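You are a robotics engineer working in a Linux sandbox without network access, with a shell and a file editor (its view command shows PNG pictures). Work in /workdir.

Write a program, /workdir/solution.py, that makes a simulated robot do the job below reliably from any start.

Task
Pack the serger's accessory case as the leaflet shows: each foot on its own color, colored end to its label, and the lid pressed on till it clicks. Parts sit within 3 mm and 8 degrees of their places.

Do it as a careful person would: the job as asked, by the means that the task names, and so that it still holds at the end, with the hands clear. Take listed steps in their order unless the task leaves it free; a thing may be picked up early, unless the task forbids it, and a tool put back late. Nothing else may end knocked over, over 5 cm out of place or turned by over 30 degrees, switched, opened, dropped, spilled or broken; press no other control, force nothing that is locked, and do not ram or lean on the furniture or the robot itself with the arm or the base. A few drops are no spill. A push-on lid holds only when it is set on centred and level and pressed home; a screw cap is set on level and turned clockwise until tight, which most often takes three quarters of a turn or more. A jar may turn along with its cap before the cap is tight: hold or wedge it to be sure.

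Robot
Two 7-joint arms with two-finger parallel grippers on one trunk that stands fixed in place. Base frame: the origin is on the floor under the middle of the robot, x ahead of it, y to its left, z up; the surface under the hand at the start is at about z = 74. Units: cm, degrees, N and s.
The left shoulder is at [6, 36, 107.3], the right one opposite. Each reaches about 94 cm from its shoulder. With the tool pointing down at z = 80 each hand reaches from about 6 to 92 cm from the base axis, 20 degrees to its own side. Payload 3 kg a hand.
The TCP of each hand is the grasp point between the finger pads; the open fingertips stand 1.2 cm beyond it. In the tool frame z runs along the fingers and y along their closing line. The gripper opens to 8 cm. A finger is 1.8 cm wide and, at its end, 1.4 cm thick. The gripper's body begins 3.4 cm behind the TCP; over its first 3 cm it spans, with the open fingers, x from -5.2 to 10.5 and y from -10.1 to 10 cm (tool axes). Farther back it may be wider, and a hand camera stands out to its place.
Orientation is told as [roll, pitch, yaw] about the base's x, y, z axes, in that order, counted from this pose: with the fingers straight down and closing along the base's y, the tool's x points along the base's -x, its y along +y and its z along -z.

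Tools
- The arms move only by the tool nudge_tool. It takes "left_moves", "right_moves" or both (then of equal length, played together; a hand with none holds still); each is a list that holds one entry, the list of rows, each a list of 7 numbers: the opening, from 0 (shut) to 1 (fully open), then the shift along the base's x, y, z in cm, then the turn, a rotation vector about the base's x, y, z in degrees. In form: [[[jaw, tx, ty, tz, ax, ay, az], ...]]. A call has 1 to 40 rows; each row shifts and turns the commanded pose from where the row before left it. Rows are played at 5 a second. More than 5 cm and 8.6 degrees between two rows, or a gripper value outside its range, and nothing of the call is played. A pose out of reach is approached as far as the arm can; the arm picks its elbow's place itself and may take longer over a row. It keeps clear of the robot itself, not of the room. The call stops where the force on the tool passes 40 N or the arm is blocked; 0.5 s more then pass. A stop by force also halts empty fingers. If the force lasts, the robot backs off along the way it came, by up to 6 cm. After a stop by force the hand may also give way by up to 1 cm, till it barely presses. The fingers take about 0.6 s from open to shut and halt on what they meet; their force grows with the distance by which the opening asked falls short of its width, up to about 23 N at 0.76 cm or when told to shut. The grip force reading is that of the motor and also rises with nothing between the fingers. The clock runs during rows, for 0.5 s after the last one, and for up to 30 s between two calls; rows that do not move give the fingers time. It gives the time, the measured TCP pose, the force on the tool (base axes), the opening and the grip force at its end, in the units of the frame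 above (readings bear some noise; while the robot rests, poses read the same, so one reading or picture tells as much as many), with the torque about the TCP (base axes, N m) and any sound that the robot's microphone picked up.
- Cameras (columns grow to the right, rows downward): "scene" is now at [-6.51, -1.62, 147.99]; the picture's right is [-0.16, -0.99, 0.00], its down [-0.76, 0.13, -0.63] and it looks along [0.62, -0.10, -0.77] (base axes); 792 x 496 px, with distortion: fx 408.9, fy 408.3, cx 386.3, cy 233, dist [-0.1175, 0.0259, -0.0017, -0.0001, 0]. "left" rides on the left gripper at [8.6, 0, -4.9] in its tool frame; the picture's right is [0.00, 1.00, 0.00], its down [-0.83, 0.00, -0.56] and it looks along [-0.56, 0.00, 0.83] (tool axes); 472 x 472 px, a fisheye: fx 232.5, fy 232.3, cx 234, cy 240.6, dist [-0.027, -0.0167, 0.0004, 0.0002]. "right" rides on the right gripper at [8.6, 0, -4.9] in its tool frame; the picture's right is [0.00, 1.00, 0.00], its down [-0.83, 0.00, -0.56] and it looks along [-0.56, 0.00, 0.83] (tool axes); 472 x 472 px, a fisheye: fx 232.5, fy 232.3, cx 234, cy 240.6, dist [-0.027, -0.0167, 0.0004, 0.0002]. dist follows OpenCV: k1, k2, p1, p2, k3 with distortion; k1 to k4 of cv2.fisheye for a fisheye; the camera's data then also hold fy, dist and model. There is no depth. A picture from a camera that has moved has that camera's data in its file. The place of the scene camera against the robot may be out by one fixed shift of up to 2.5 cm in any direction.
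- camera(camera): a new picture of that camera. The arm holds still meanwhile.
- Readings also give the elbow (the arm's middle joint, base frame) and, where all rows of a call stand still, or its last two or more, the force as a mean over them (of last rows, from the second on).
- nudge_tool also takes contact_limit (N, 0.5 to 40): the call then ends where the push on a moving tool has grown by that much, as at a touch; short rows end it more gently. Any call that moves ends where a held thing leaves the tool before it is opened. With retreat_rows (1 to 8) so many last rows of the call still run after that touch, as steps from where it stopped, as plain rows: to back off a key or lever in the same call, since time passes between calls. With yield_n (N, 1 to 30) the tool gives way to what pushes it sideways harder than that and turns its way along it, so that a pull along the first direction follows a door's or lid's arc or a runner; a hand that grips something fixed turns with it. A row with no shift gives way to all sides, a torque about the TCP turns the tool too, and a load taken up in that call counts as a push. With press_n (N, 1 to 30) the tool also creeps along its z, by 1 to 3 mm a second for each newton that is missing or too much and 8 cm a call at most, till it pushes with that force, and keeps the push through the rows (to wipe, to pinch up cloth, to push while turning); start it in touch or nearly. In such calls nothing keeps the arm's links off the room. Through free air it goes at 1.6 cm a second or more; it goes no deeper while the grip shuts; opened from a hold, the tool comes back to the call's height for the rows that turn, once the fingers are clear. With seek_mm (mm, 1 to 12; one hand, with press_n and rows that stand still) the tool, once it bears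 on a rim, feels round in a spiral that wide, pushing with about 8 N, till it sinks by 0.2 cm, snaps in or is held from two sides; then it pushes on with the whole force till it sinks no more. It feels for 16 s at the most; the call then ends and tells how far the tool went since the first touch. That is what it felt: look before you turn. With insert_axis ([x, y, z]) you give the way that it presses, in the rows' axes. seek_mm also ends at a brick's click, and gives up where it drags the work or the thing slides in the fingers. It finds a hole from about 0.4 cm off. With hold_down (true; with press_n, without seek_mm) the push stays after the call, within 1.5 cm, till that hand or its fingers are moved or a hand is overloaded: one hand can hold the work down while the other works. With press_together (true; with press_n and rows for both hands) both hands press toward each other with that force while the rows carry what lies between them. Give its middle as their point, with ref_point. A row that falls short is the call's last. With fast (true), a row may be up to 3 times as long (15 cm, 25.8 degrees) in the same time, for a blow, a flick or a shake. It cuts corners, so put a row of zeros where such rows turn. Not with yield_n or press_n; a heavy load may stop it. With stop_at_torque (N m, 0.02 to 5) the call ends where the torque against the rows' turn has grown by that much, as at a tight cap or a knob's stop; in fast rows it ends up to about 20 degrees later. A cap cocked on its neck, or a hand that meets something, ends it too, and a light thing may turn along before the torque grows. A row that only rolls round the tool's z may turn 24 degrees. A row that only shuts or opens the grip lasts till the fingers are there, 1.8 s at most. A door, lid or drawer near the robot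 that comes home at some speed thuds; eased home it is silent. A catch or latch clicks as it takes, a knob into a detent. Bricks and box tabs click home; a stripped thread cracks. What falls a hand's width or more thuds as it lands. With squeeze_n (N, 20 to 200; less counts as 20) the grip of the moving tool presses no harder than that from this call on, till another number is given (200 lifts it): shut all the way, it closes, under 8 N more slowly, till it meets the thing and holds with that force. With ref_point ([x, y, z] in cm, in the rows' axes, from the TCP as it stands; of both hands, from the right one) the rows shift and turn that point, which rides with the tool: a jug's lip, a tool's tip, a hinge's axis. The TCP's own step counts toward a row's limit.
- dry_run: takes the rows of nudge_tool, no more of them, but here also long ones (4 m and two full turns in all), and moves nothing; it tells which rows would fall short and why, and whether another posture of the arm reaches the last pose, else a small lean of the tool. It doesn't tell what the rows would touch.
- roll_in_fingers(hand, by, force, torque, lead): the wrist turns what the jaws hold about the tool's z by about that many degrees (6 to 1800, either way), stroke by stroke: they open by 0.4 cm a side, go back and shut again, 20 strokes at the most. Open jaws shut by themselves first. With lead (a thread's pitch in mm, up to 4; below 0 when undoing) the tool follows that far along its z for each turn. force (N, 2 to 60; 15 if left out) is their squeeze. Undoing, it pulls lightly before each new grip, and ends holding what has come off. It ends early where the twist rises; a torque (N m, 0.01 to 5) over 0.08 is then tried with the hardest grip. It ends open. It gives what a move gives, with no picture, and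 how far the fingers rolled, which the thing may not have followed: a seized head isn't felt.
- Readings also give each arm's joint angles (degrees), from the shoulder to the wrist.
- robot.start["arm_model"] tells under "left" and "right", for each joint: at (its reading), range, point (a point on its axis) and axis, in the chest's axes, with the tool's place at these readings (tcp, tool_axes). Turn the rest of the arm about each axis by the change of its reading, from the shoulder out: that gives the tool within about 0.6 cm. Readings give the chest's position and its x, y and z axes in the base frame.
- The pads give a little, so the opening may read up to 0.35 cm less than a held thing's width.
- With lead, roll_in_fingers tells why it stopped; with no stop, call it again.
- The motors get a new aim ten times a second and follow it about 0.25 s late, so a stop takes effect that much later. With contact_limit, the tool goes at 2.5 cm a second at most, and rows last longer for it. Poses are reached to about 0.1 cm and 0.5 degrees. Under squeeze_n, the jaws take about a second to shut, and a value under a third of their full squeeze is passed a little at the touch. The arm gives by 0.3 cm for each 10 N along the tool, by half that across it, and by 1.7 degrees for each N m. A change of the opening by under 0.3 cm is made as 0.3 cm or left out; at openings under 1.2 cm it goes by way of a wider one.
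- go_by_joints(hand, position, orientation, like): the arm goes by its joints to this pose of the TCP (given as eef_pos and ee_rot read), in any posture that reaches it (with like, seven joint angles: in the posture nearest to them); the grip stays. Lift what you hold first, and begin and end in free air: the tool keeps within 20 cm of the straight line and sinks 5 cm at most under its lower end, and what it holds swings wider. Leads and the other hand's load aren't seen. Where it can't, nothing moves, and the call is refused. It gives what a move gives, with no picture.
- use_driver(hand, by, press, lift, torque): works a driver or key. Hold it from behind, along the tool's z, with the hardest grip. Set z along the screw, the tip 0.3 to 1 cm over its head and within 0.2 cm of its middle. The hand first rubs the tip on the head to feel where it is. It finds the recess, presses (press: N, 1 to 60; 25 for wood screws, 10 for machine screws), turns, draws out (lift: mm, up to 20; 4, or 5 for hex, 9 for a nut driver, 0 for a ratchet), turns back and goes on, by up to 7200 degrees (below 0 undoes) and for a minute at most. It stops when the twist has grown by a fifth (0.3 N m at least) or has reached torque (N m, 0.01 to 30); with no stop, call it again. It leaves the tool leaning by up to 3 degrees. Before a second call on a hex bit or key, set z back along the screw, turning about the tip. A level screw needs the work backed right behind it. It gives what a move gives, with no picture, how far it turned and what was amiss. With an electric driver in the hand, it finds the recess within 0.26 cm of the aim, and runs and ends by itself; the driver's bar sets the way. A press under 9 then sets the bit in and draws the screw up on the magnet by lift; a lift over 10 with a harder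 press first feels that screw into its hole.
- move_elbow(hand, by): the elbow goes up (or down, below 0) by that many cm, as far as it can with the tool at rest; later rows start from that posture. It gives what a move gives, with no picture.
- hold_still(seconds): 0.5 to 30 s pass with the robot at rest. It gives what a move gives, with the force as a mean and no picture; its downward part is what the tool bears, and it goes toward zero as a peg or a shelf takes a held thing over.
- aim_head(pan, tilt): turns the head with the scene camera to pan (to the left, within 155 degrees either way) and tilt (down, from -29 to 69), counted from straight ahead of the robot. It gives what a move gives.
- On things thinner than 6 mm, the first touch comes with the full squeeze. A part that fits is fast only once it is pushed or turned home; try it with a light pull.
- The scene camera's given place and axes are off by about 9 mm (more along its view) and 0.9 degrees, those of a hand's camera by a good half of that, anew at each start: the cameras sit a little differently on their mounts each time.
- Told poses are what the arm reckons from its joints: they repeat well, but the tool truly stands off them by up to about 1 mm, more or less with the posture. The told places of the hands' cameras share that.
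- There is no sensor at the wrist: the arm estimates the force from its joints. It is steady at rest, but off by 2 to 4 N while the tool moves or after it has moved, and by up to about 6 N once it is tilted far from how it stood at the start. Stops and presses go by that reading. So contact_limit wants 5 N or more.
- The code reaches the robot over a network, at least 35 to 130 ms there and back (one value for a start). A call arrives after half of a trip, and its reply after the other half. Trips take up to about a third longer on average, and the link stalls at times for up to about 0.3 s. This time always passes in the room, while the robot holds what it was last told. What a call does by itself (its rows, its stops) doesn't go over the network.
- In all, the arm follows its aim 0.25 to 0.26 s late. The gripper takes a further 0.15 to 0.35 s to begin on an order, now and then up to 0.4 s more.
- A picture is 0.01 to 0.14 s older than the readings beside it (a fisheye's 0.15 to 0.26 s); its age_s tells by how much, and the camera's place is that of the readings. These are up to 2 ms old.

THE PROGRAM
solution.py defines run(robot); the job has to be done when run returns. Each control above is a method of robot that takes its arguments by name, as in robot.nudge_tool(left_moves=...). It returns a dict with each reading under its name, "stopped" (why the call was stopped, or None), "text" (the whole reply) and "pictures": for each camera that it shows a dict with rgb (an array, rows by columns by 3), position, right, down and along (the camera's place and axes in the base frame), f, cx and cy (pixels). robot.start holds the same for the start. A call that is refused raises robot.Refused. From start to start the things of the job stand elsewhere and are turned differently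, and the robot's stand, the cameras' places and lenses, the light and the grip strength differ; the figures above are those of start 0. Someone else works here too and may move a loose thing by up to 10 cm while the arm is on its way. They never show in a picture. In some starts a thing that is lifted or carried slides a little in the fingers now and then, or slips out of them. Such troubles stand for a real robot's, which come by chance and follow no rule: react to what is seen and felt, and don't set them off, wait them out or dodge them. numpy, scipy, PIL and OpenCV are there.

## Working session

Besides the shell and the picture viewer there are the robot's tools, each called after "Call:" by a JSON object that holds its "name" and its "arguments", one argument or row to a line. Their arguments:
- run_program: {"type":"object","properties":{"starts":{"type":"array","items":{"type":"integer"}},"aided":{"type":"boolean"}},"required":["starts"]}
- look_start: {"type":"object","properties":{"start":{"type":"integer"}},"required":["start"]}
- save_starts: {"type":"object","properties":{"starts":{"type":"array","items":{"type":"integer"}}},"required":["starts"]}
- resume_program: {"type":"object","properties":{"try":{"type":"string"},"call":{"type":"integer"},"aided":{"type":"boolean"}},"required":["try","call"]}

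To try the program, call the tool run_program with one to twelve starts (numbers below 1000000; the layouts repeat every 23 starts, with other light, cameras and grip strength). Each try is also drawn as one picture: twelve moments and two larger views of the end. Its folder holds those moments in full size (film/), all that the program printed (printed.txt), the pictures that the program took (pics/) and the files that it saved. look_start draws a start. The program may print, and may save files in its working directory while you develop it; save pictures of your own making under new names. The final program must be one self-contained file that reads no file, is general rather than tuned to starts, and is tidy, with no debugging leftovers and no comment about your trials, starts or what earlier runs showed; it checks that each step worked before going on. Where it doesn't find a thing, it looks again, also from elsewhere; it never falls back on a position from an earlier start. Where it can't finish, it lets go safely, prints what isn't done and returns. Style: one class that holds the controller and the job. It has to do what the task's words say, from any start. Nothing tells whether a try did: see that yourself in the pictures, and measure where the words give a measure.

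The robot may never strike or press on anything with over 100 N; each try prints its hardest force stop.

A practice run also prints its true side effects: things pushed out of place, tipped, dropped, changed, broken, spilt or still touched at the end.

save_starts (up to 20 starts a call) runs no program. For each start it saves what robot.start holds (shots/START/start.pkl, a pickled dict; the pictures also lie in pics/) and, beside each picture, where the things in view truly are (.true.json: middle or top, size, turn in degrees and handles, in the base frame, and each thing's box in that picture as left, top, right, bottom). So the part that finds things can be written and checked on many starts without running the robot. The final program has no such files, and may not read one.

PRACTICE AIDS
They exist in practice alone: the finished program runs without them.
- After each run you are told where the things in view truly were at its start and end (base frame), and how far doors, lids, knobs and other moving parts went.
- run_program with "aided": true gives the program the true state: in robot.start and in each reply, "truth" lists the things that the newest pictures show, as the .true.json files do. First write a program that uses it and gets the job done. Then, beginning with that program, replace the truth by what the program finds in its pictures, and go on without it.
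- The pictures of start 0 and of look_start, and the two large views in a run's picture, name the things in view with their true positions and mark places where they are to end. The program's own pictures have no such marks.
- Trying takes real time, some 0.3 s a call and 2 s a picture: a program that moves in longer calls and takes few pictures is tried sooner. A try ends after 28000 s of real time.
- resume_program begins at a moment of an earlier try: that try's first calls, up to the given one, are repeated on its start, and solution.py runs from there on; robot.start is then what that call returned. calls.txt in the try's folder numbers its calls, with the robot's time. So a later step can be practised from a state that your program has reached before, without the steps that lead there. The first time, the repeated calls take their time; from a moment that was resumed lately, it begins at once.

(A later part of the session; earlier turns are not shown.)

View /workdir/tmp/ov.png

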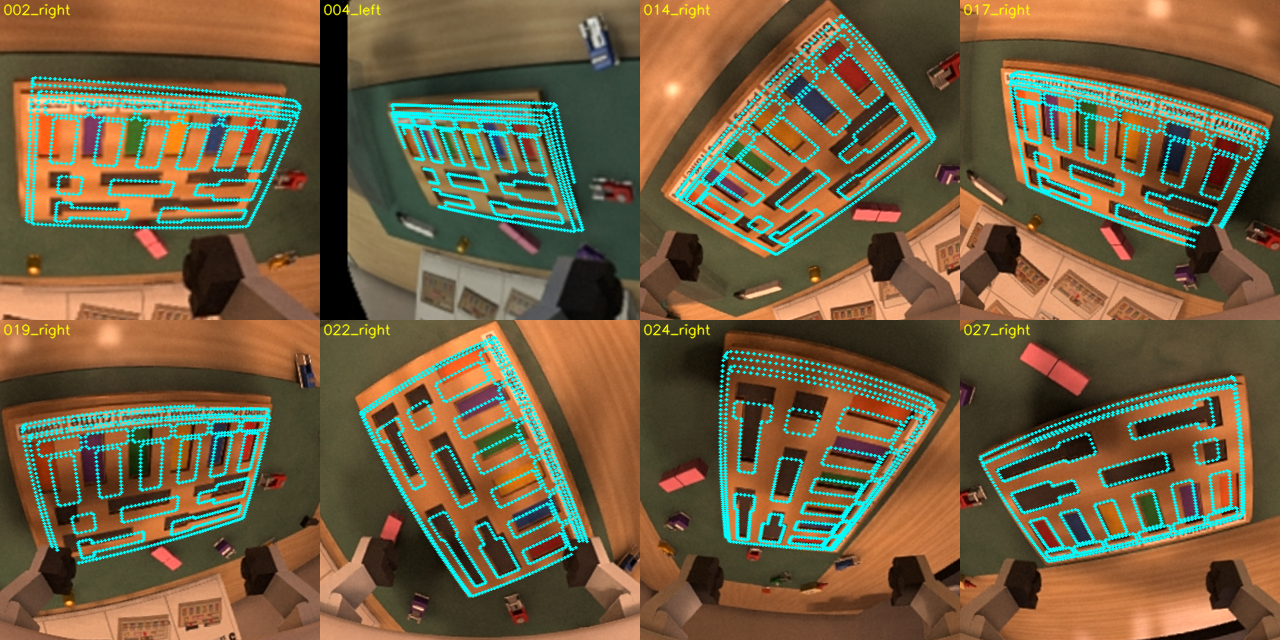

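```bash
cd /workdir; md5sum solution.py; wc -l src/*.py
```

```text
ede418ee450bf2a002b6a49fee2e106e  solution.py
  172 src/a_geometry.py
  103 src/b_models.py
  406 src/c_vision.py
  343 src/d_planning.py
  592 src/e_packer.py
 1616 total
```

```bash
cd /workdir; cat src/c_vision.py
```

```text
# ------------------------------------------------------------------------------------------------ vision

MOUNT = pose_from_axes(Y, unit(np.array([-0.827, 0, -0.562])), unit(np.array([-0.562, 0, 0.827])), (8.6, 0, -4.88))

# Colours as log(red / green), log(blue / green) and log(brightness): their means, spreads and correlations.
SHADES = {'table': ((0.14, -0.22, 4.7), (0.025, 0.035, 0.35), (-0.6, -0.4, 0.3)),
          'mat': ((-0.30, -0.04, 4.1), (0.04, 0.025, 0.35), (0.4, -0.2, 0.2)),
          'wood': ((0.21, -0.35, 4.7), (0.04, 0.08, 0.41), (-0.7, -0.1, 0.4)),
          'veiled mat': ((-0.19, 0.01, 4.4), (0.035, 0.025, 0.3), (0.4, -0.2, -0.1)),
          'veiled wood': ((0.05, -0.08, 4.6), (0.04, 0.045, 0.3), (-0.7, 0, 0)),
          'felt': ((0.09, -0.04, 4.1), (0.04, 0.065, 0.3), (-0.8, 0.2, -0.3)),
          'white': ((0.0, 0.01, 4.9), (0.022, 0.028, 0.35), (-0.6, -0.3, 0.4)),
          'steel': ((0.0, 0.03, 4.6), (0.045, 0.053, 0.5), (-0.5, -0.4, 0.6)),
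          'black': ((-0.01, -0.01, 3.3), (0.1, 0.09, 0.52), (-0.2, 0.1, 0.5)),
          'sheen': ((-0.01, 0.05, 4.1), (0.04, 0.04, 0.3), (-0.5, -0.4, 0.6)),
          'cream': ((0.07, -0.39, 4.4), (0.05, 0.087, 0.47), (-0.4, -0.1, 0.6)),
          'brass': ((0.27, -1.08, 4.4), (0.11, 0.27, 0.43), (-0.5, 0.2, 0.4)),
          'pink': ((0.49, 0.24, 4.8), (0.057, 0.032, 0.47), (0.3, -0.3, 0.3)),
          'red': ((1.08, -0.09, 4.4), (0.27, 0.14, 0.45), (-0.2, -0.3, 0.4)),
          'orange': ((0.66, -0.78, 4.5), (0.12, 0.33, 0.46), (-0.8, -0.4, 0.4)),
          'yellow': ((0.27, -1.16, 4.6), (0.062, 0.44, 0.42), (-0.8, -0.6, 0.3)),
          'green': ((-0.70, -0.65, 3.9), (0.24, 0.17, 0.5), (0.6, 0.3, 0.5)),
          'blue': ((-0.31, 0.59, 4.3), (0.16, 0.13, 0.5), (-0.85, -0.2, 0.2)),
          'purple': ((0.36, 0.69, 4.2), (0.11, 0.17, 0.52), (0.8, -0.4, -0.2))}
# Materials that can show in more shades than their own.
LOOKS = {'knob': ('wood', 'table'), 'clear': ('veiled mat', 'veiled wood'), 'print': ('white', 'felt', 'black'),
         'gloss': ('black', 'sheen'), 'sole': ('steel', 'white')}
ON_GROUND = (0.5, 0.5, 0.02, 0.1, 0.1, 4)
USUAL_TINT = np.array([0.07, -0.12])


def likelihood(colours, shade):
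    mean, spread, (a, b, c) = SHADES[shade]
    whitening = np.float32(inv(np.linalg.cholesky(np.outer(spread, spread) * [[1, a, b], [a, 1, c], [b, c, 1]])))
    distances = cv2.transform(cv2.transform(colours - np.float32(mean), whitening) ** 2, np.ones((1, 3)))
    return (1 + distances / 6) ** -4.5 * np.linalg.det(whitening)


def commonness(shade):
    return 1 if shade in ('table', 'mat', 'wood') else 0.08


def view_of(picture, mount, tint):
    """A hand camera's picture, with the tool's pose at that moment and the calibrated camera pose."""
    axes = Rotation.from_matrix(np.column_stack([picture['right'], picture['down'], picture['along']])).as_matrix()
    tool = pose_from_axes(*axes.T, picture['position']) @ inv(MOUNT)
    rgb = np.asarray(picture['rgb'], np.float32)
    logs = np.log(cv2.GaussianBlur(rgb, (0, 0), 0.8) / np.exp(np.float32([tint[0], 0, tint[1]])) + 1.5)
    centre = np.array([picture['cx'], picture['cy']])
    rows, columns = np.indices(rgb.shape[:2])
    colour = np.dstack([logs[..., ::2] - logs[..., 1:2], logs.max(-1)])
    return Record(light=cv2.GaussianBlur((rgb / 255) ** 2.2, (0, 0), 0.6), colour=colour,
                  all_shades=1 + sum(likelihood(colour, shade) * commonness(shade) for shade in SHADES),
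                  usable=((np.hypot(columns - centre[0], rows - centre[1]) < 222) & (rows < 375)).astype(np.uint8),
                  tool=tool, camera=tool @ mount, focus=np.array([picture['f'], picture['fy']]), centre=centre,
                  lens=np.r_[np.asarray(picture['dist'])[::-1], 1])


def project(view, points, camera=None):
    local = carry(inv(view.camera if camera is None else camera), points)
    off_axis = np.hypot(local[..., 0], local[..., 1]) + 1e-9
    bend = np.minimum(np.arctan2(off_axis, local[..., 2]), 1.4)
    return local[..., :2] * (bend * np.polyval(view.lens, bend * bend) / off_axis)[..., None] * view.focus + view.centre


def rays_of(view, pixels):
    flat = (pixels - view.centre) / view.focus
    bend = radius = norm(flat, axis=-1, keepdims=True) + 1e-9
    for _ in range(5):
        bend = radius / np.polyval(view.lens, bend * bend)
    return np.concatenate([flat * np.sin(bend) / radius, np.cos(bend)], -1) @ view.camera[:3, :3].T


def sample(image, pixels):
    """The image's values at an array of pixel places."""
    rows = np.asarray(pixels, np.float32).reshape(-1, pixels.shape[-2], 2)
    values = cv2.remap(image, rows, None, cv2.INTER_LINEAR)
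    return values.reshape(pixels.shape[:-1] + image.shape[2:])


def silhouette(view, bodies):
    """The pixels that show convex bodies, each given by its corners, with a rim round them."""
    covered = np.zeros_like(view.usable)
    for corners in bodies:
        points = (corners[:, None] + corners).reshape(-1, 3) / 2
        points = points[carry(inv(view.camera), points)[:, 2] > 0]
        if len(points):
            cv2.fillConvexPoly(covered, cv2.convexHull(project(view, points).round().astype(np.int32)), 1)
    return cv2.dilate(covered, np.ones((7, 7), np.uint8))


def screened(view, things):
    """The view without the pixels that show these models at these poses."""
    bodies = [carry(pose, rings.reshape(-1, 3)) for model, pose in things for _, rings in model.solids]
    return altered(view, usable=view.usable & ~silhouette(view, bodies))


def without_floor(view, mat):
    """The view without what lies beyond the table's near edge."""
    rays = rays_of(view, np.dstack(np.indices(view.usable.shape)[::-1]))
    inward = np.cross(carry(mat, X * WORK_AREA[0, 0]) - view.camera[:3, 3], mat[:3, 1])
    return altered(view, usable=view.usable & (rays @ inward > 0))


def against_case(view, case):
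    """The view, told where the case's own colours are, so that they do not pass for parts."""
    all_shades = view.all_shades.copy()
    for name in set(CASE.materials) - {'wood'}:
        where = silhouette(view, [carry(case, rings[1]) for material, rings in CASE.solids if material == name]) > 0
        if where.any():
            all_shades[where] += likelihood(view.colour[where][None], name)[0]
    return altered(view, all_shades=all_shades)


def evidence(view, material):
    """Per pixel, from -1 to 1: whether it shows this material rather than another. Blur eats into the rims of things,
    so these are widened. Steel mirrors what is round it and the lid is faint, so they count less; bright dots are
    small but telling, and count more."""
    if material == 'dot':
        contrast = cv2.morphologyEx(view.colour[..., 2], cv2.MORPH_TOPHAT, np.ones((9, 9)))
        verdict = np.clip(cv2.dilate(contrast, np.ones((4, 4))) / 0.25 - 2, -1, 1)
    else:
        looks = {shade: likelihood(view.colour, shade) for shade in LOOKS.get(material, [material])}
        own, other = sum(looks.values()), view.all_shades - sum(looks[shade] * commonness(shade) for shade in looks)
        verdict = (own - other) / (own + other)
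    verdict = cv2.dilate(verdict, cv2.getStructuringElement(cv2.MORPH_CROSS, (3, 3)))
    gain, bias = {'steel': (0.4, 0.1), 'sole': (0.7, 0), 'clear': (0.05, 0), 'dot': (5, 0)}.get(material, (1, 0))
    return (gain * verdict + bias) * view.usable


def support(model, poses, view, maps):
    """For a stack of poses: the area (square cm) by which the picture speaks for each, and the area in sight."""
    eyes = carry(inv(poses), view.camera[None, :3, 3])
    sight = (eyes - model.skin).astype(np.float32)
    distances = norm(sight, axis=-1)
    areas = np.maximum((sight * model.facets).sum(-1), 0) * (distances.mean() / distances) ** 2 / distances
    ways, which = np.unique(np.round(unit(eyes[:, 0]) * 3), axis=0, return_inverse=True)
    areas *= np.array([exposed(model, tuple(way)) for way in ways])[which.ravel()]
    pixels = project(view, carry(poses, model.skin))
    total = sum((sample(maps[name], pixels[:, model.paint == name]) * areas[:, model.paint == name]).sum(1)
                for name in maps)
    return total, (sample(view.usable, pixels) * areas).sum(1)


def evidence_maps(model, view):
    return {name: evidence(view, name) for name in set(model.paint)}


def climb(worth, spread, rounds=7, count=160):
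    """The step of the highest worth, by drawing ever closer around the best draws."""
    random, step, spread = np.random.default_rng(0), np.zeros(len(spread)), np.array(spread, float)
    for _ in range(rounds):
        draws = np.vstack([step, step + random.normal(size=(count, len(step))) * spread])
        best = draws[np.argsort(-worth(draws))[:count // 8]]
        step, spread = best.mean(0), 0.7 * best.std(0) + 0.3 * spread
    return step


def patches(view, material, height):
    """Middles of the patches of a material, taken to lie at this height, with their areas; largest first."""
    mask = cv2.morphologyEx((evidence(view, material) > 0.2).astype(np.uint8), cv2.MORPH_OPEN, np.ones((4, 4)))
    _, _, stats, middles = cv2.connectedComponentsWithStats(mask)
    rays, eye = rays_of(view, middles[1:]), view.camera[:3, 3]
    depths = (height - eye[2]) / np.minimum(rays[:, 2], -1e-3)
    areas = stats[1:, 4] * (depths / view.focus[0]) ** 2
    return [(eye + rays[i] * depths[i], areas[i]) for i in np.argsort(-areas) if rays[i, 2] < -0.4]


def search(thing, place, views, supports):
    """The pose that best explains a patch of the thing's mark near a place, and what speaks for that pose."""
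    model, maps = thing.model, [evidence_maps(thing.model, view) for view in views]

    def worth(poses):
        return np.mean([support(model, poses, view, known)[0] for view, known in zip(views, maps)], 0)

    def varied(start, steps):
        poses = moved(start, np.c_[steps[:, :2], 0 * steps[:, 0]], steps[:, 2:])
        return settled(model, moved(poses, start[:3, :3] @ mark - poses[:, :3, :3] @ mark), supports)

    mark, slack, results = model.skin[model.paint == thing.mark].mean(0), 0.3 + 0.08 * model.high[0], []
    for roll, doubt in thing.rests:
        starts = pose_of(turn=np.outer(np.arange(0, 360, 15), Z)) @ pose_of(turn=X * roll)
        starts = settled(model, moved(starts, place - starts[:, :3, :3] @ mark), supports)
        sight = place - views[0].camera[:3, 3]
        higher = carry(starts, mark[None])[:, 0, 2] - place[2]
        starts = settled(model, moved(starts, np.outer(higher, sight / sight[2])), supports)
        first = worth(starts)
        rival = np.argmax(np.where(starts[:, :3, 0] @ starts[first.argmax(), :3, 0] < 0.5, first, -np.inf))
        for start in starts[[first.argmax(), rival]]:
            def tilt_worth(steps):
                return worth(varied(start, steps)) - 0.015 * norm(steps[:, 2:4], axis=1)
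            step = climb(tilt_worth, (slack, slack, thing.tilt, thing.tilt, 12))[None]
            results.append((tilt_worth(step)[0] - doubt, varied(start, step)[0]))
    return max(results, key=lambda result: result[0])


def find_mat(views, near):
    maps = [evidence_maps(MAT, view) for view in views]

    def placed(steps):
        return pose_of(np.r_[near[:2], TABLE_TOP] + steps * (1, 1, 0), steps * Z)

    step = climb(lambda steps: sum(support(MAT, placed(steps), view, known)[0] for view, known in zip(views, maps)),
                 (8, 8, 5), rounds=9, count=64)
    return fit(MAT, placed(step), views, ON_GROUND, reaches=(8, 5, 3, 2))


def find_leaflet(views, mat):
    """The leaflet's pose, from the white foot of its front page with bare table round it; None if there is none."""
    maps = [{'white': white, 'bare': -white} for white in (evidence(view, 'white') for view in views)]

    def placed(steps):
        return mat @ pose_of(X * (MAT.high[0] + 5) + steps * (1, 1, 0), steps * Z)

    def counted(steps):
        return sum(np.array(support(LEAFLET_FOOT, placed(steps), view, known)) for view, known in zip(views, maps))

    step = climb(lambda steps: counted(steps)[0], (3, 12, 4), rounds=10)
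    total, area = counted(step[None])[:, 0]
    return fit(LEAFLET, placed(step), views, ON_GROUND, reaches=(5, 3, 2)) if total > 0.5 * area else None


def find_edges(model, pose, view, reach):
    """Model points on visible edges, each with the edge's normal in the picture and where it was found."""
    eye, points = view.camera[:3, 3], carry(pose, model.edges)
    pixels = project(view, points)
    normals = unit(project(view, carry(pose, model.edges + 0.01 * model.tangents)) - pixels)[:, ::-1] * (1, -1)
    (depth_a, face_a), (depth_b, face_b) = [cast(model, pose, eye, rays_of(view, pixels + side * normals))
                                            for side in (-0.6, 0.6)]
    depth_a, depth_b = np.minimum(depth_a, 1e3), np.minimum(depth_b, 1e3)
    outline = abs(depth_a - depth_b) > 0.6
    seam = model.materials[model.owner[face_a]] != model.materials[model.owner[face_b]]
    crease = (model.planes[face_a, :3] * model.planes[face_b, :3]).sum(1) < 0.7
    on_surface = abs(np.minimum(depth_a, depth_b) - norm(points - eye, axis=1)) < 0.25
    keep = np.flatnonzero(on_surface & (outline | seam | crease) & (sample(view.usable, pixels) > 0))
    steps = np.arange(-reach - 1.5, reach + 1.6, 0.5)
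    lines = pixels[keep, None] + normals[keep, None] * steps[:, None]
    if not len(keep):
        return Record(points=points[:0], normals=normals[:0], found=pixels[:0], weights=np.zeros(0))
    profile = sample(view.light, lines)
    slope = norm(profile[:, 2:] - profile[:, :-2], axis=-1)
    before, middle, after = slope[:, :-2], slope[:, 1:-1], slope[:, 2:]
    peaks = np.where((middle >= before) & (middle > after), middle, 0)
    best = (peaks * np.exp(-(steps[2:-2] / reach) ** 2)).argmax(1)
    before, peak, after = [values[np.arange(len(keep)), best] for values in (before, peaks, after)]
    offset = steps[2:-2][best] + 0.25 * np.clip((after - before) / (2 * peak - before - after + 1e-9), -1, 1)
    contrast = np.minimum(2 * peak / (profile.mean((1, 2)) + 0.01), 1)
    return Record(points=model.edges[keep], normals=normals[keep], found=pixels[keep] + normals[keep] * offset[:, None],
                  weights=contrast * np.where((outline | seam)[keep], 1, 0.6))


def edge_gaps(edges, pose, view, camera=None):
    return ((project(view, carry(pose, edges.points), camera) - edges.found) * edges.normals).sum(1)


def descend(gaps_of, weights, step, spread, reach):
    """Gauss-Newton steps on edge gaps, heedless of mistaken edges and held near zero by the spread."""
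    for _ in range(3):
        gaps = gaps_of(step)
        slopes = np.array([gaps_of(step + nudge) - gaps for nudge in np.eye(len(step)) * 1e-3]) / 1e-3
        weighted = slopes * weights ** 2 / (1 + (gaps * 4 / reach) ** 2)
        curvature = weighted @ slopes.T + np.diag(spread ** -2.0)
        step = step - np.linalg.solve(curvature, weighted @ gaps + step / spread ** 2)
    return step


def fit(model, anchor, views, spread, reaches=(5, 4, 3, 2, 2)):
    """Fits a pose to edges. It is held near the anchor by a spread for each of the anchor's own six axes."""
    pose = anchor

    def gaps_of(step):
        trial = anchor @ pose_of(step[:3], step[3:])
        return np.concatenate([edge_gaps(edges, trial, view) for edges, view in zip(found, views)])

    for reach in reaches:
        found = [find_edges(model, pose, view, reach) for view in views]
        step = descend(gaps_of, np.concatenate([edges.weights for edges in found]),
                       np.r_[change(np.eye(4), inv(anchor) @ pose)], np.array(spread, float), reach)
        pose = anchor @ pose_of(step[:3], step[3:])
    return pose


def calibrate(views, mount, case, reaches=(9, 6, 6, 4, 3, 2, 2)):
    """Fits the camera's place on the hand and the case's place on the mat to several views of the case: roughly to
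    its colours, then to its edges."""
    def varied(step):
        on_mat = step[..., 6:]
        return mount @ pose_of(step[..., :3], step[..., 3:6]), moved(case, on_mat * (1, 1, 0), on_mat * Z)

    def worth(steps):
        mounts, cases = varied(steps)
        return sum(support(CASE, view.camera @ inv(view.tool @ mounts) @ cases, view, known)[0]
                   for view, known in zip(views, maps))

    def gaps_of(step):
        new_mount, new_case = varied(step)
        return np.concatenate([edge_gaps(edges, new_case, view, view.tool @ new_mount)
                               for edges, view in zip(found, views)])

    maps = [evidence_maps(CASE, view) for view in views]
    mount, case = varied(climb(worth, (0.7, 0.7, 0.7, 0.3, 0.3, 0.3, 0.7, 0.7, 1), rounds=6, count=96))
    for reach in reaches:
        found = [find_edges(CASE, case, altered(view, camera=view.tool @ mount), reach) for view in views]
        weights = np.concatenate([edges.weights for edges in found])
        mount, case = varied(descend(gaps_of, weights, np.zeros(9), np.ones(9), reach))
    return mount, case


def sharpness(model, pose, view):
    """From 0 to 1: the share of the model's visible edges that the picture shows just where they should be."""
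    edges = find_edges(model, pose, view, 3)
    matches = np.exp(-(edge_gaps(edges, pose, view) / 0.9) ** 2)
    return np.minimum(2.5 * edges.weights, 1) @ matches / (len(matches) + 3)


def tint_of(views, case):
    """The colour cast that is left in these views of the case's wood."""
    points, hues = carry(case, CASE.skin[(CASE.paint == 'wood') & (CASE.skin[:, 2] > 1.9)]), []
    for view in views:
        pixels = project(view, points)
        hues.append(sample(view.colour, pixels)[sample(view.usable, pixels) > 0, :2])
    return np.median(np.vstack(hues), 0) - (0.22, -0.33)


def find_case(model, views):
    """The case's rough pose, from the colours of its pockets and borne out by its edges, or None."""
    results = [(*search(Record(model=model, mark=colour, rests=[(0, 0)], tilt=0), place, [view],
                        [(MAT, pose_of((*place[:2], TABLE_TOP)))]), view)
               for view in views for colour in ('purple', 'blue', 'red')
               for place, area in patches(view, colour, TABLE_TOP + 2.9)[:3]
               if 1 < area < 20 and 30 < place[0] < 100 and abs(place[1]) < 40]
    for _, pose, view in sorted(results, key=lambda result: -result[0])[:3]:
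        if sharpness(model, fit(model, pose, [view], (1, 1, 1, 2, 2, 3), reaches=(9, 6, 4, 3, 2)), view) > 0.42:
            return pose
    return None


def nearest_views(views, place, count):
    """The views that show a place best."""
    def flaw(view):
        pixel = project(view, place[None])
        hidden = sample(view.usable, pixel)[0] == 0
        return norm(view.camera[:3, 3] - place) + norm(pixel - view.centre) / 20 + 100 * hidden
    return sorted(views, key=flaw)[:count]


def lies_level(model, pose, supports, margin):
    """Whether the middle of the model is borne by the highest ground under it and within a margin round it."""
    inner = (carry(pose, model.corners) + middle_of(model, pose)) / 2
    outer = carry(pose, model.corners + margin * np.sign(2 * model.corners - model.low - model.high))
    return ground_under(supports, inner).min() == ground_under(supports, outer).max()


def locate(thing, place, views, supports):
    """The thing's pose near a place and how much speaks for it. If it lies level, the first view's edges refine it.
    A thing that looks clearly tilted is taken to lean on any step beside it."""
    worth, pose = search(thing, place, views, supports)
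    upward = abs(pose[2, :3]).argmax()
    middle = middle_of(thing.model, pose)
    turn = turn_between(pose[:3, upward] * np.sign(pose[2, upward]), Z)
    flat = settled(thing.model, (pose_of(middle, turn) @ pose_of(-middle) @ pose)[None], supports)[0]
    if lies_level(thing.model, flat, supports, margin=0.5 * (norm(turn) > 15)):
        vertical = np.arange(3) == upward
        pose = fit(thing.outline, flat, views[:1], np.r_[np.where(vertical, 0.02, 0.4), np.where(vertical, 5, 0.1)])
    return Record(pose=pose, worth=worth)


def fit_at_seat(thing, seat, views):
    """Fits a part to the edges at its seat, starting from each way in which it may lie in it or be caught on its rim.
    Tells the best pose, whether the pictures show the part distinctly there, and whether it is the seated one."""
    model, above_rim = thing.model, thing.model.edges[:, 2] > thing.depth + 0.05
    crown, tip = altered(model, edges=model.edges[above_rim], tangents=model.tangents[above_rim]), 14 / model.high[0]
    ways = [((0.35, 0, 0.25), -tip * Y), ((0.45, 0, 0.5), 0 * Y),
            ((0, 0.3, 0.3), 20 * X), ((0, 0.55, 0.25), 16 * X), ((0, 0.45, 0.5), 42 * X)]
    starts = [pose_of(np.multiply(shift, (side, side, 1)), side * turn) for shift, turn in ways for side in (1, -1)]
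    poses = [fit(crown, seat @ start, views, (0.2, 0.2, 0.15, 5, 3, 3), reaches=(4, 3, 2, 2))
             for start in [np.eye(4), *starts]]
    scores = np.array([np.mean([sharpness(crown, pose, view) for view in views]) for pose in poses])
    home = norm(carry(np.array(poses), crown.edges) - carry(seat, crown.edges), axis=-1).max(1) < 0.43
    best = np.argmax(scores + 0.01 * home)
    distinct = scores[best] > thing.least_sharpness
    return Record(pose=poses[best], distinct=distinct, seated=distinct and home[best])


def in_work_area(points, mat, margin=0.0):
    local = carry(inv(mat), points)[..., :2]
    return ((local > WORK_AREA[0] + margin) & (local < WORK_AREA[1] - margin)).all(-1)


def spot(thing, views, mat, supports):
    """The likeliest sighting of a thing anywhere in these views, or None."""
    places, marked = [], thing.model.paint == thing.mark
    height = TABLE_TOP + 0.5 + max(thing.model.skin[marked, 2].mean(), 0.7)
    size = np.maximum(np.c_[thing.model.facets, -thing.model.facets][marked], 0).sum(0).max()
    seen = [(place, area) for view in views for place, area in patches(view, thing.mark, height)
            if 0.1 < area / size < 4 and in_work_area(place, mat)]

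    def promise(patch):
        """The best patches are of the right size, and other views have such a patch there too."""
        return sum(np.exp(-np.log(area / size) ** 2 - (norm(place - patch[0]) / 1.5) ** 2) for place, area in seen)

    for place, _ in sorted(seen, key=promise, reverse=True):
        if all(norm(place - other) > 3 for other in places):
            places.append(place)
    return max((locate(thing, place, nearest_views(views, place, 2), supports) for place in places[:6]),
               key=lambda sighting: sighting.worth, default=None)
```

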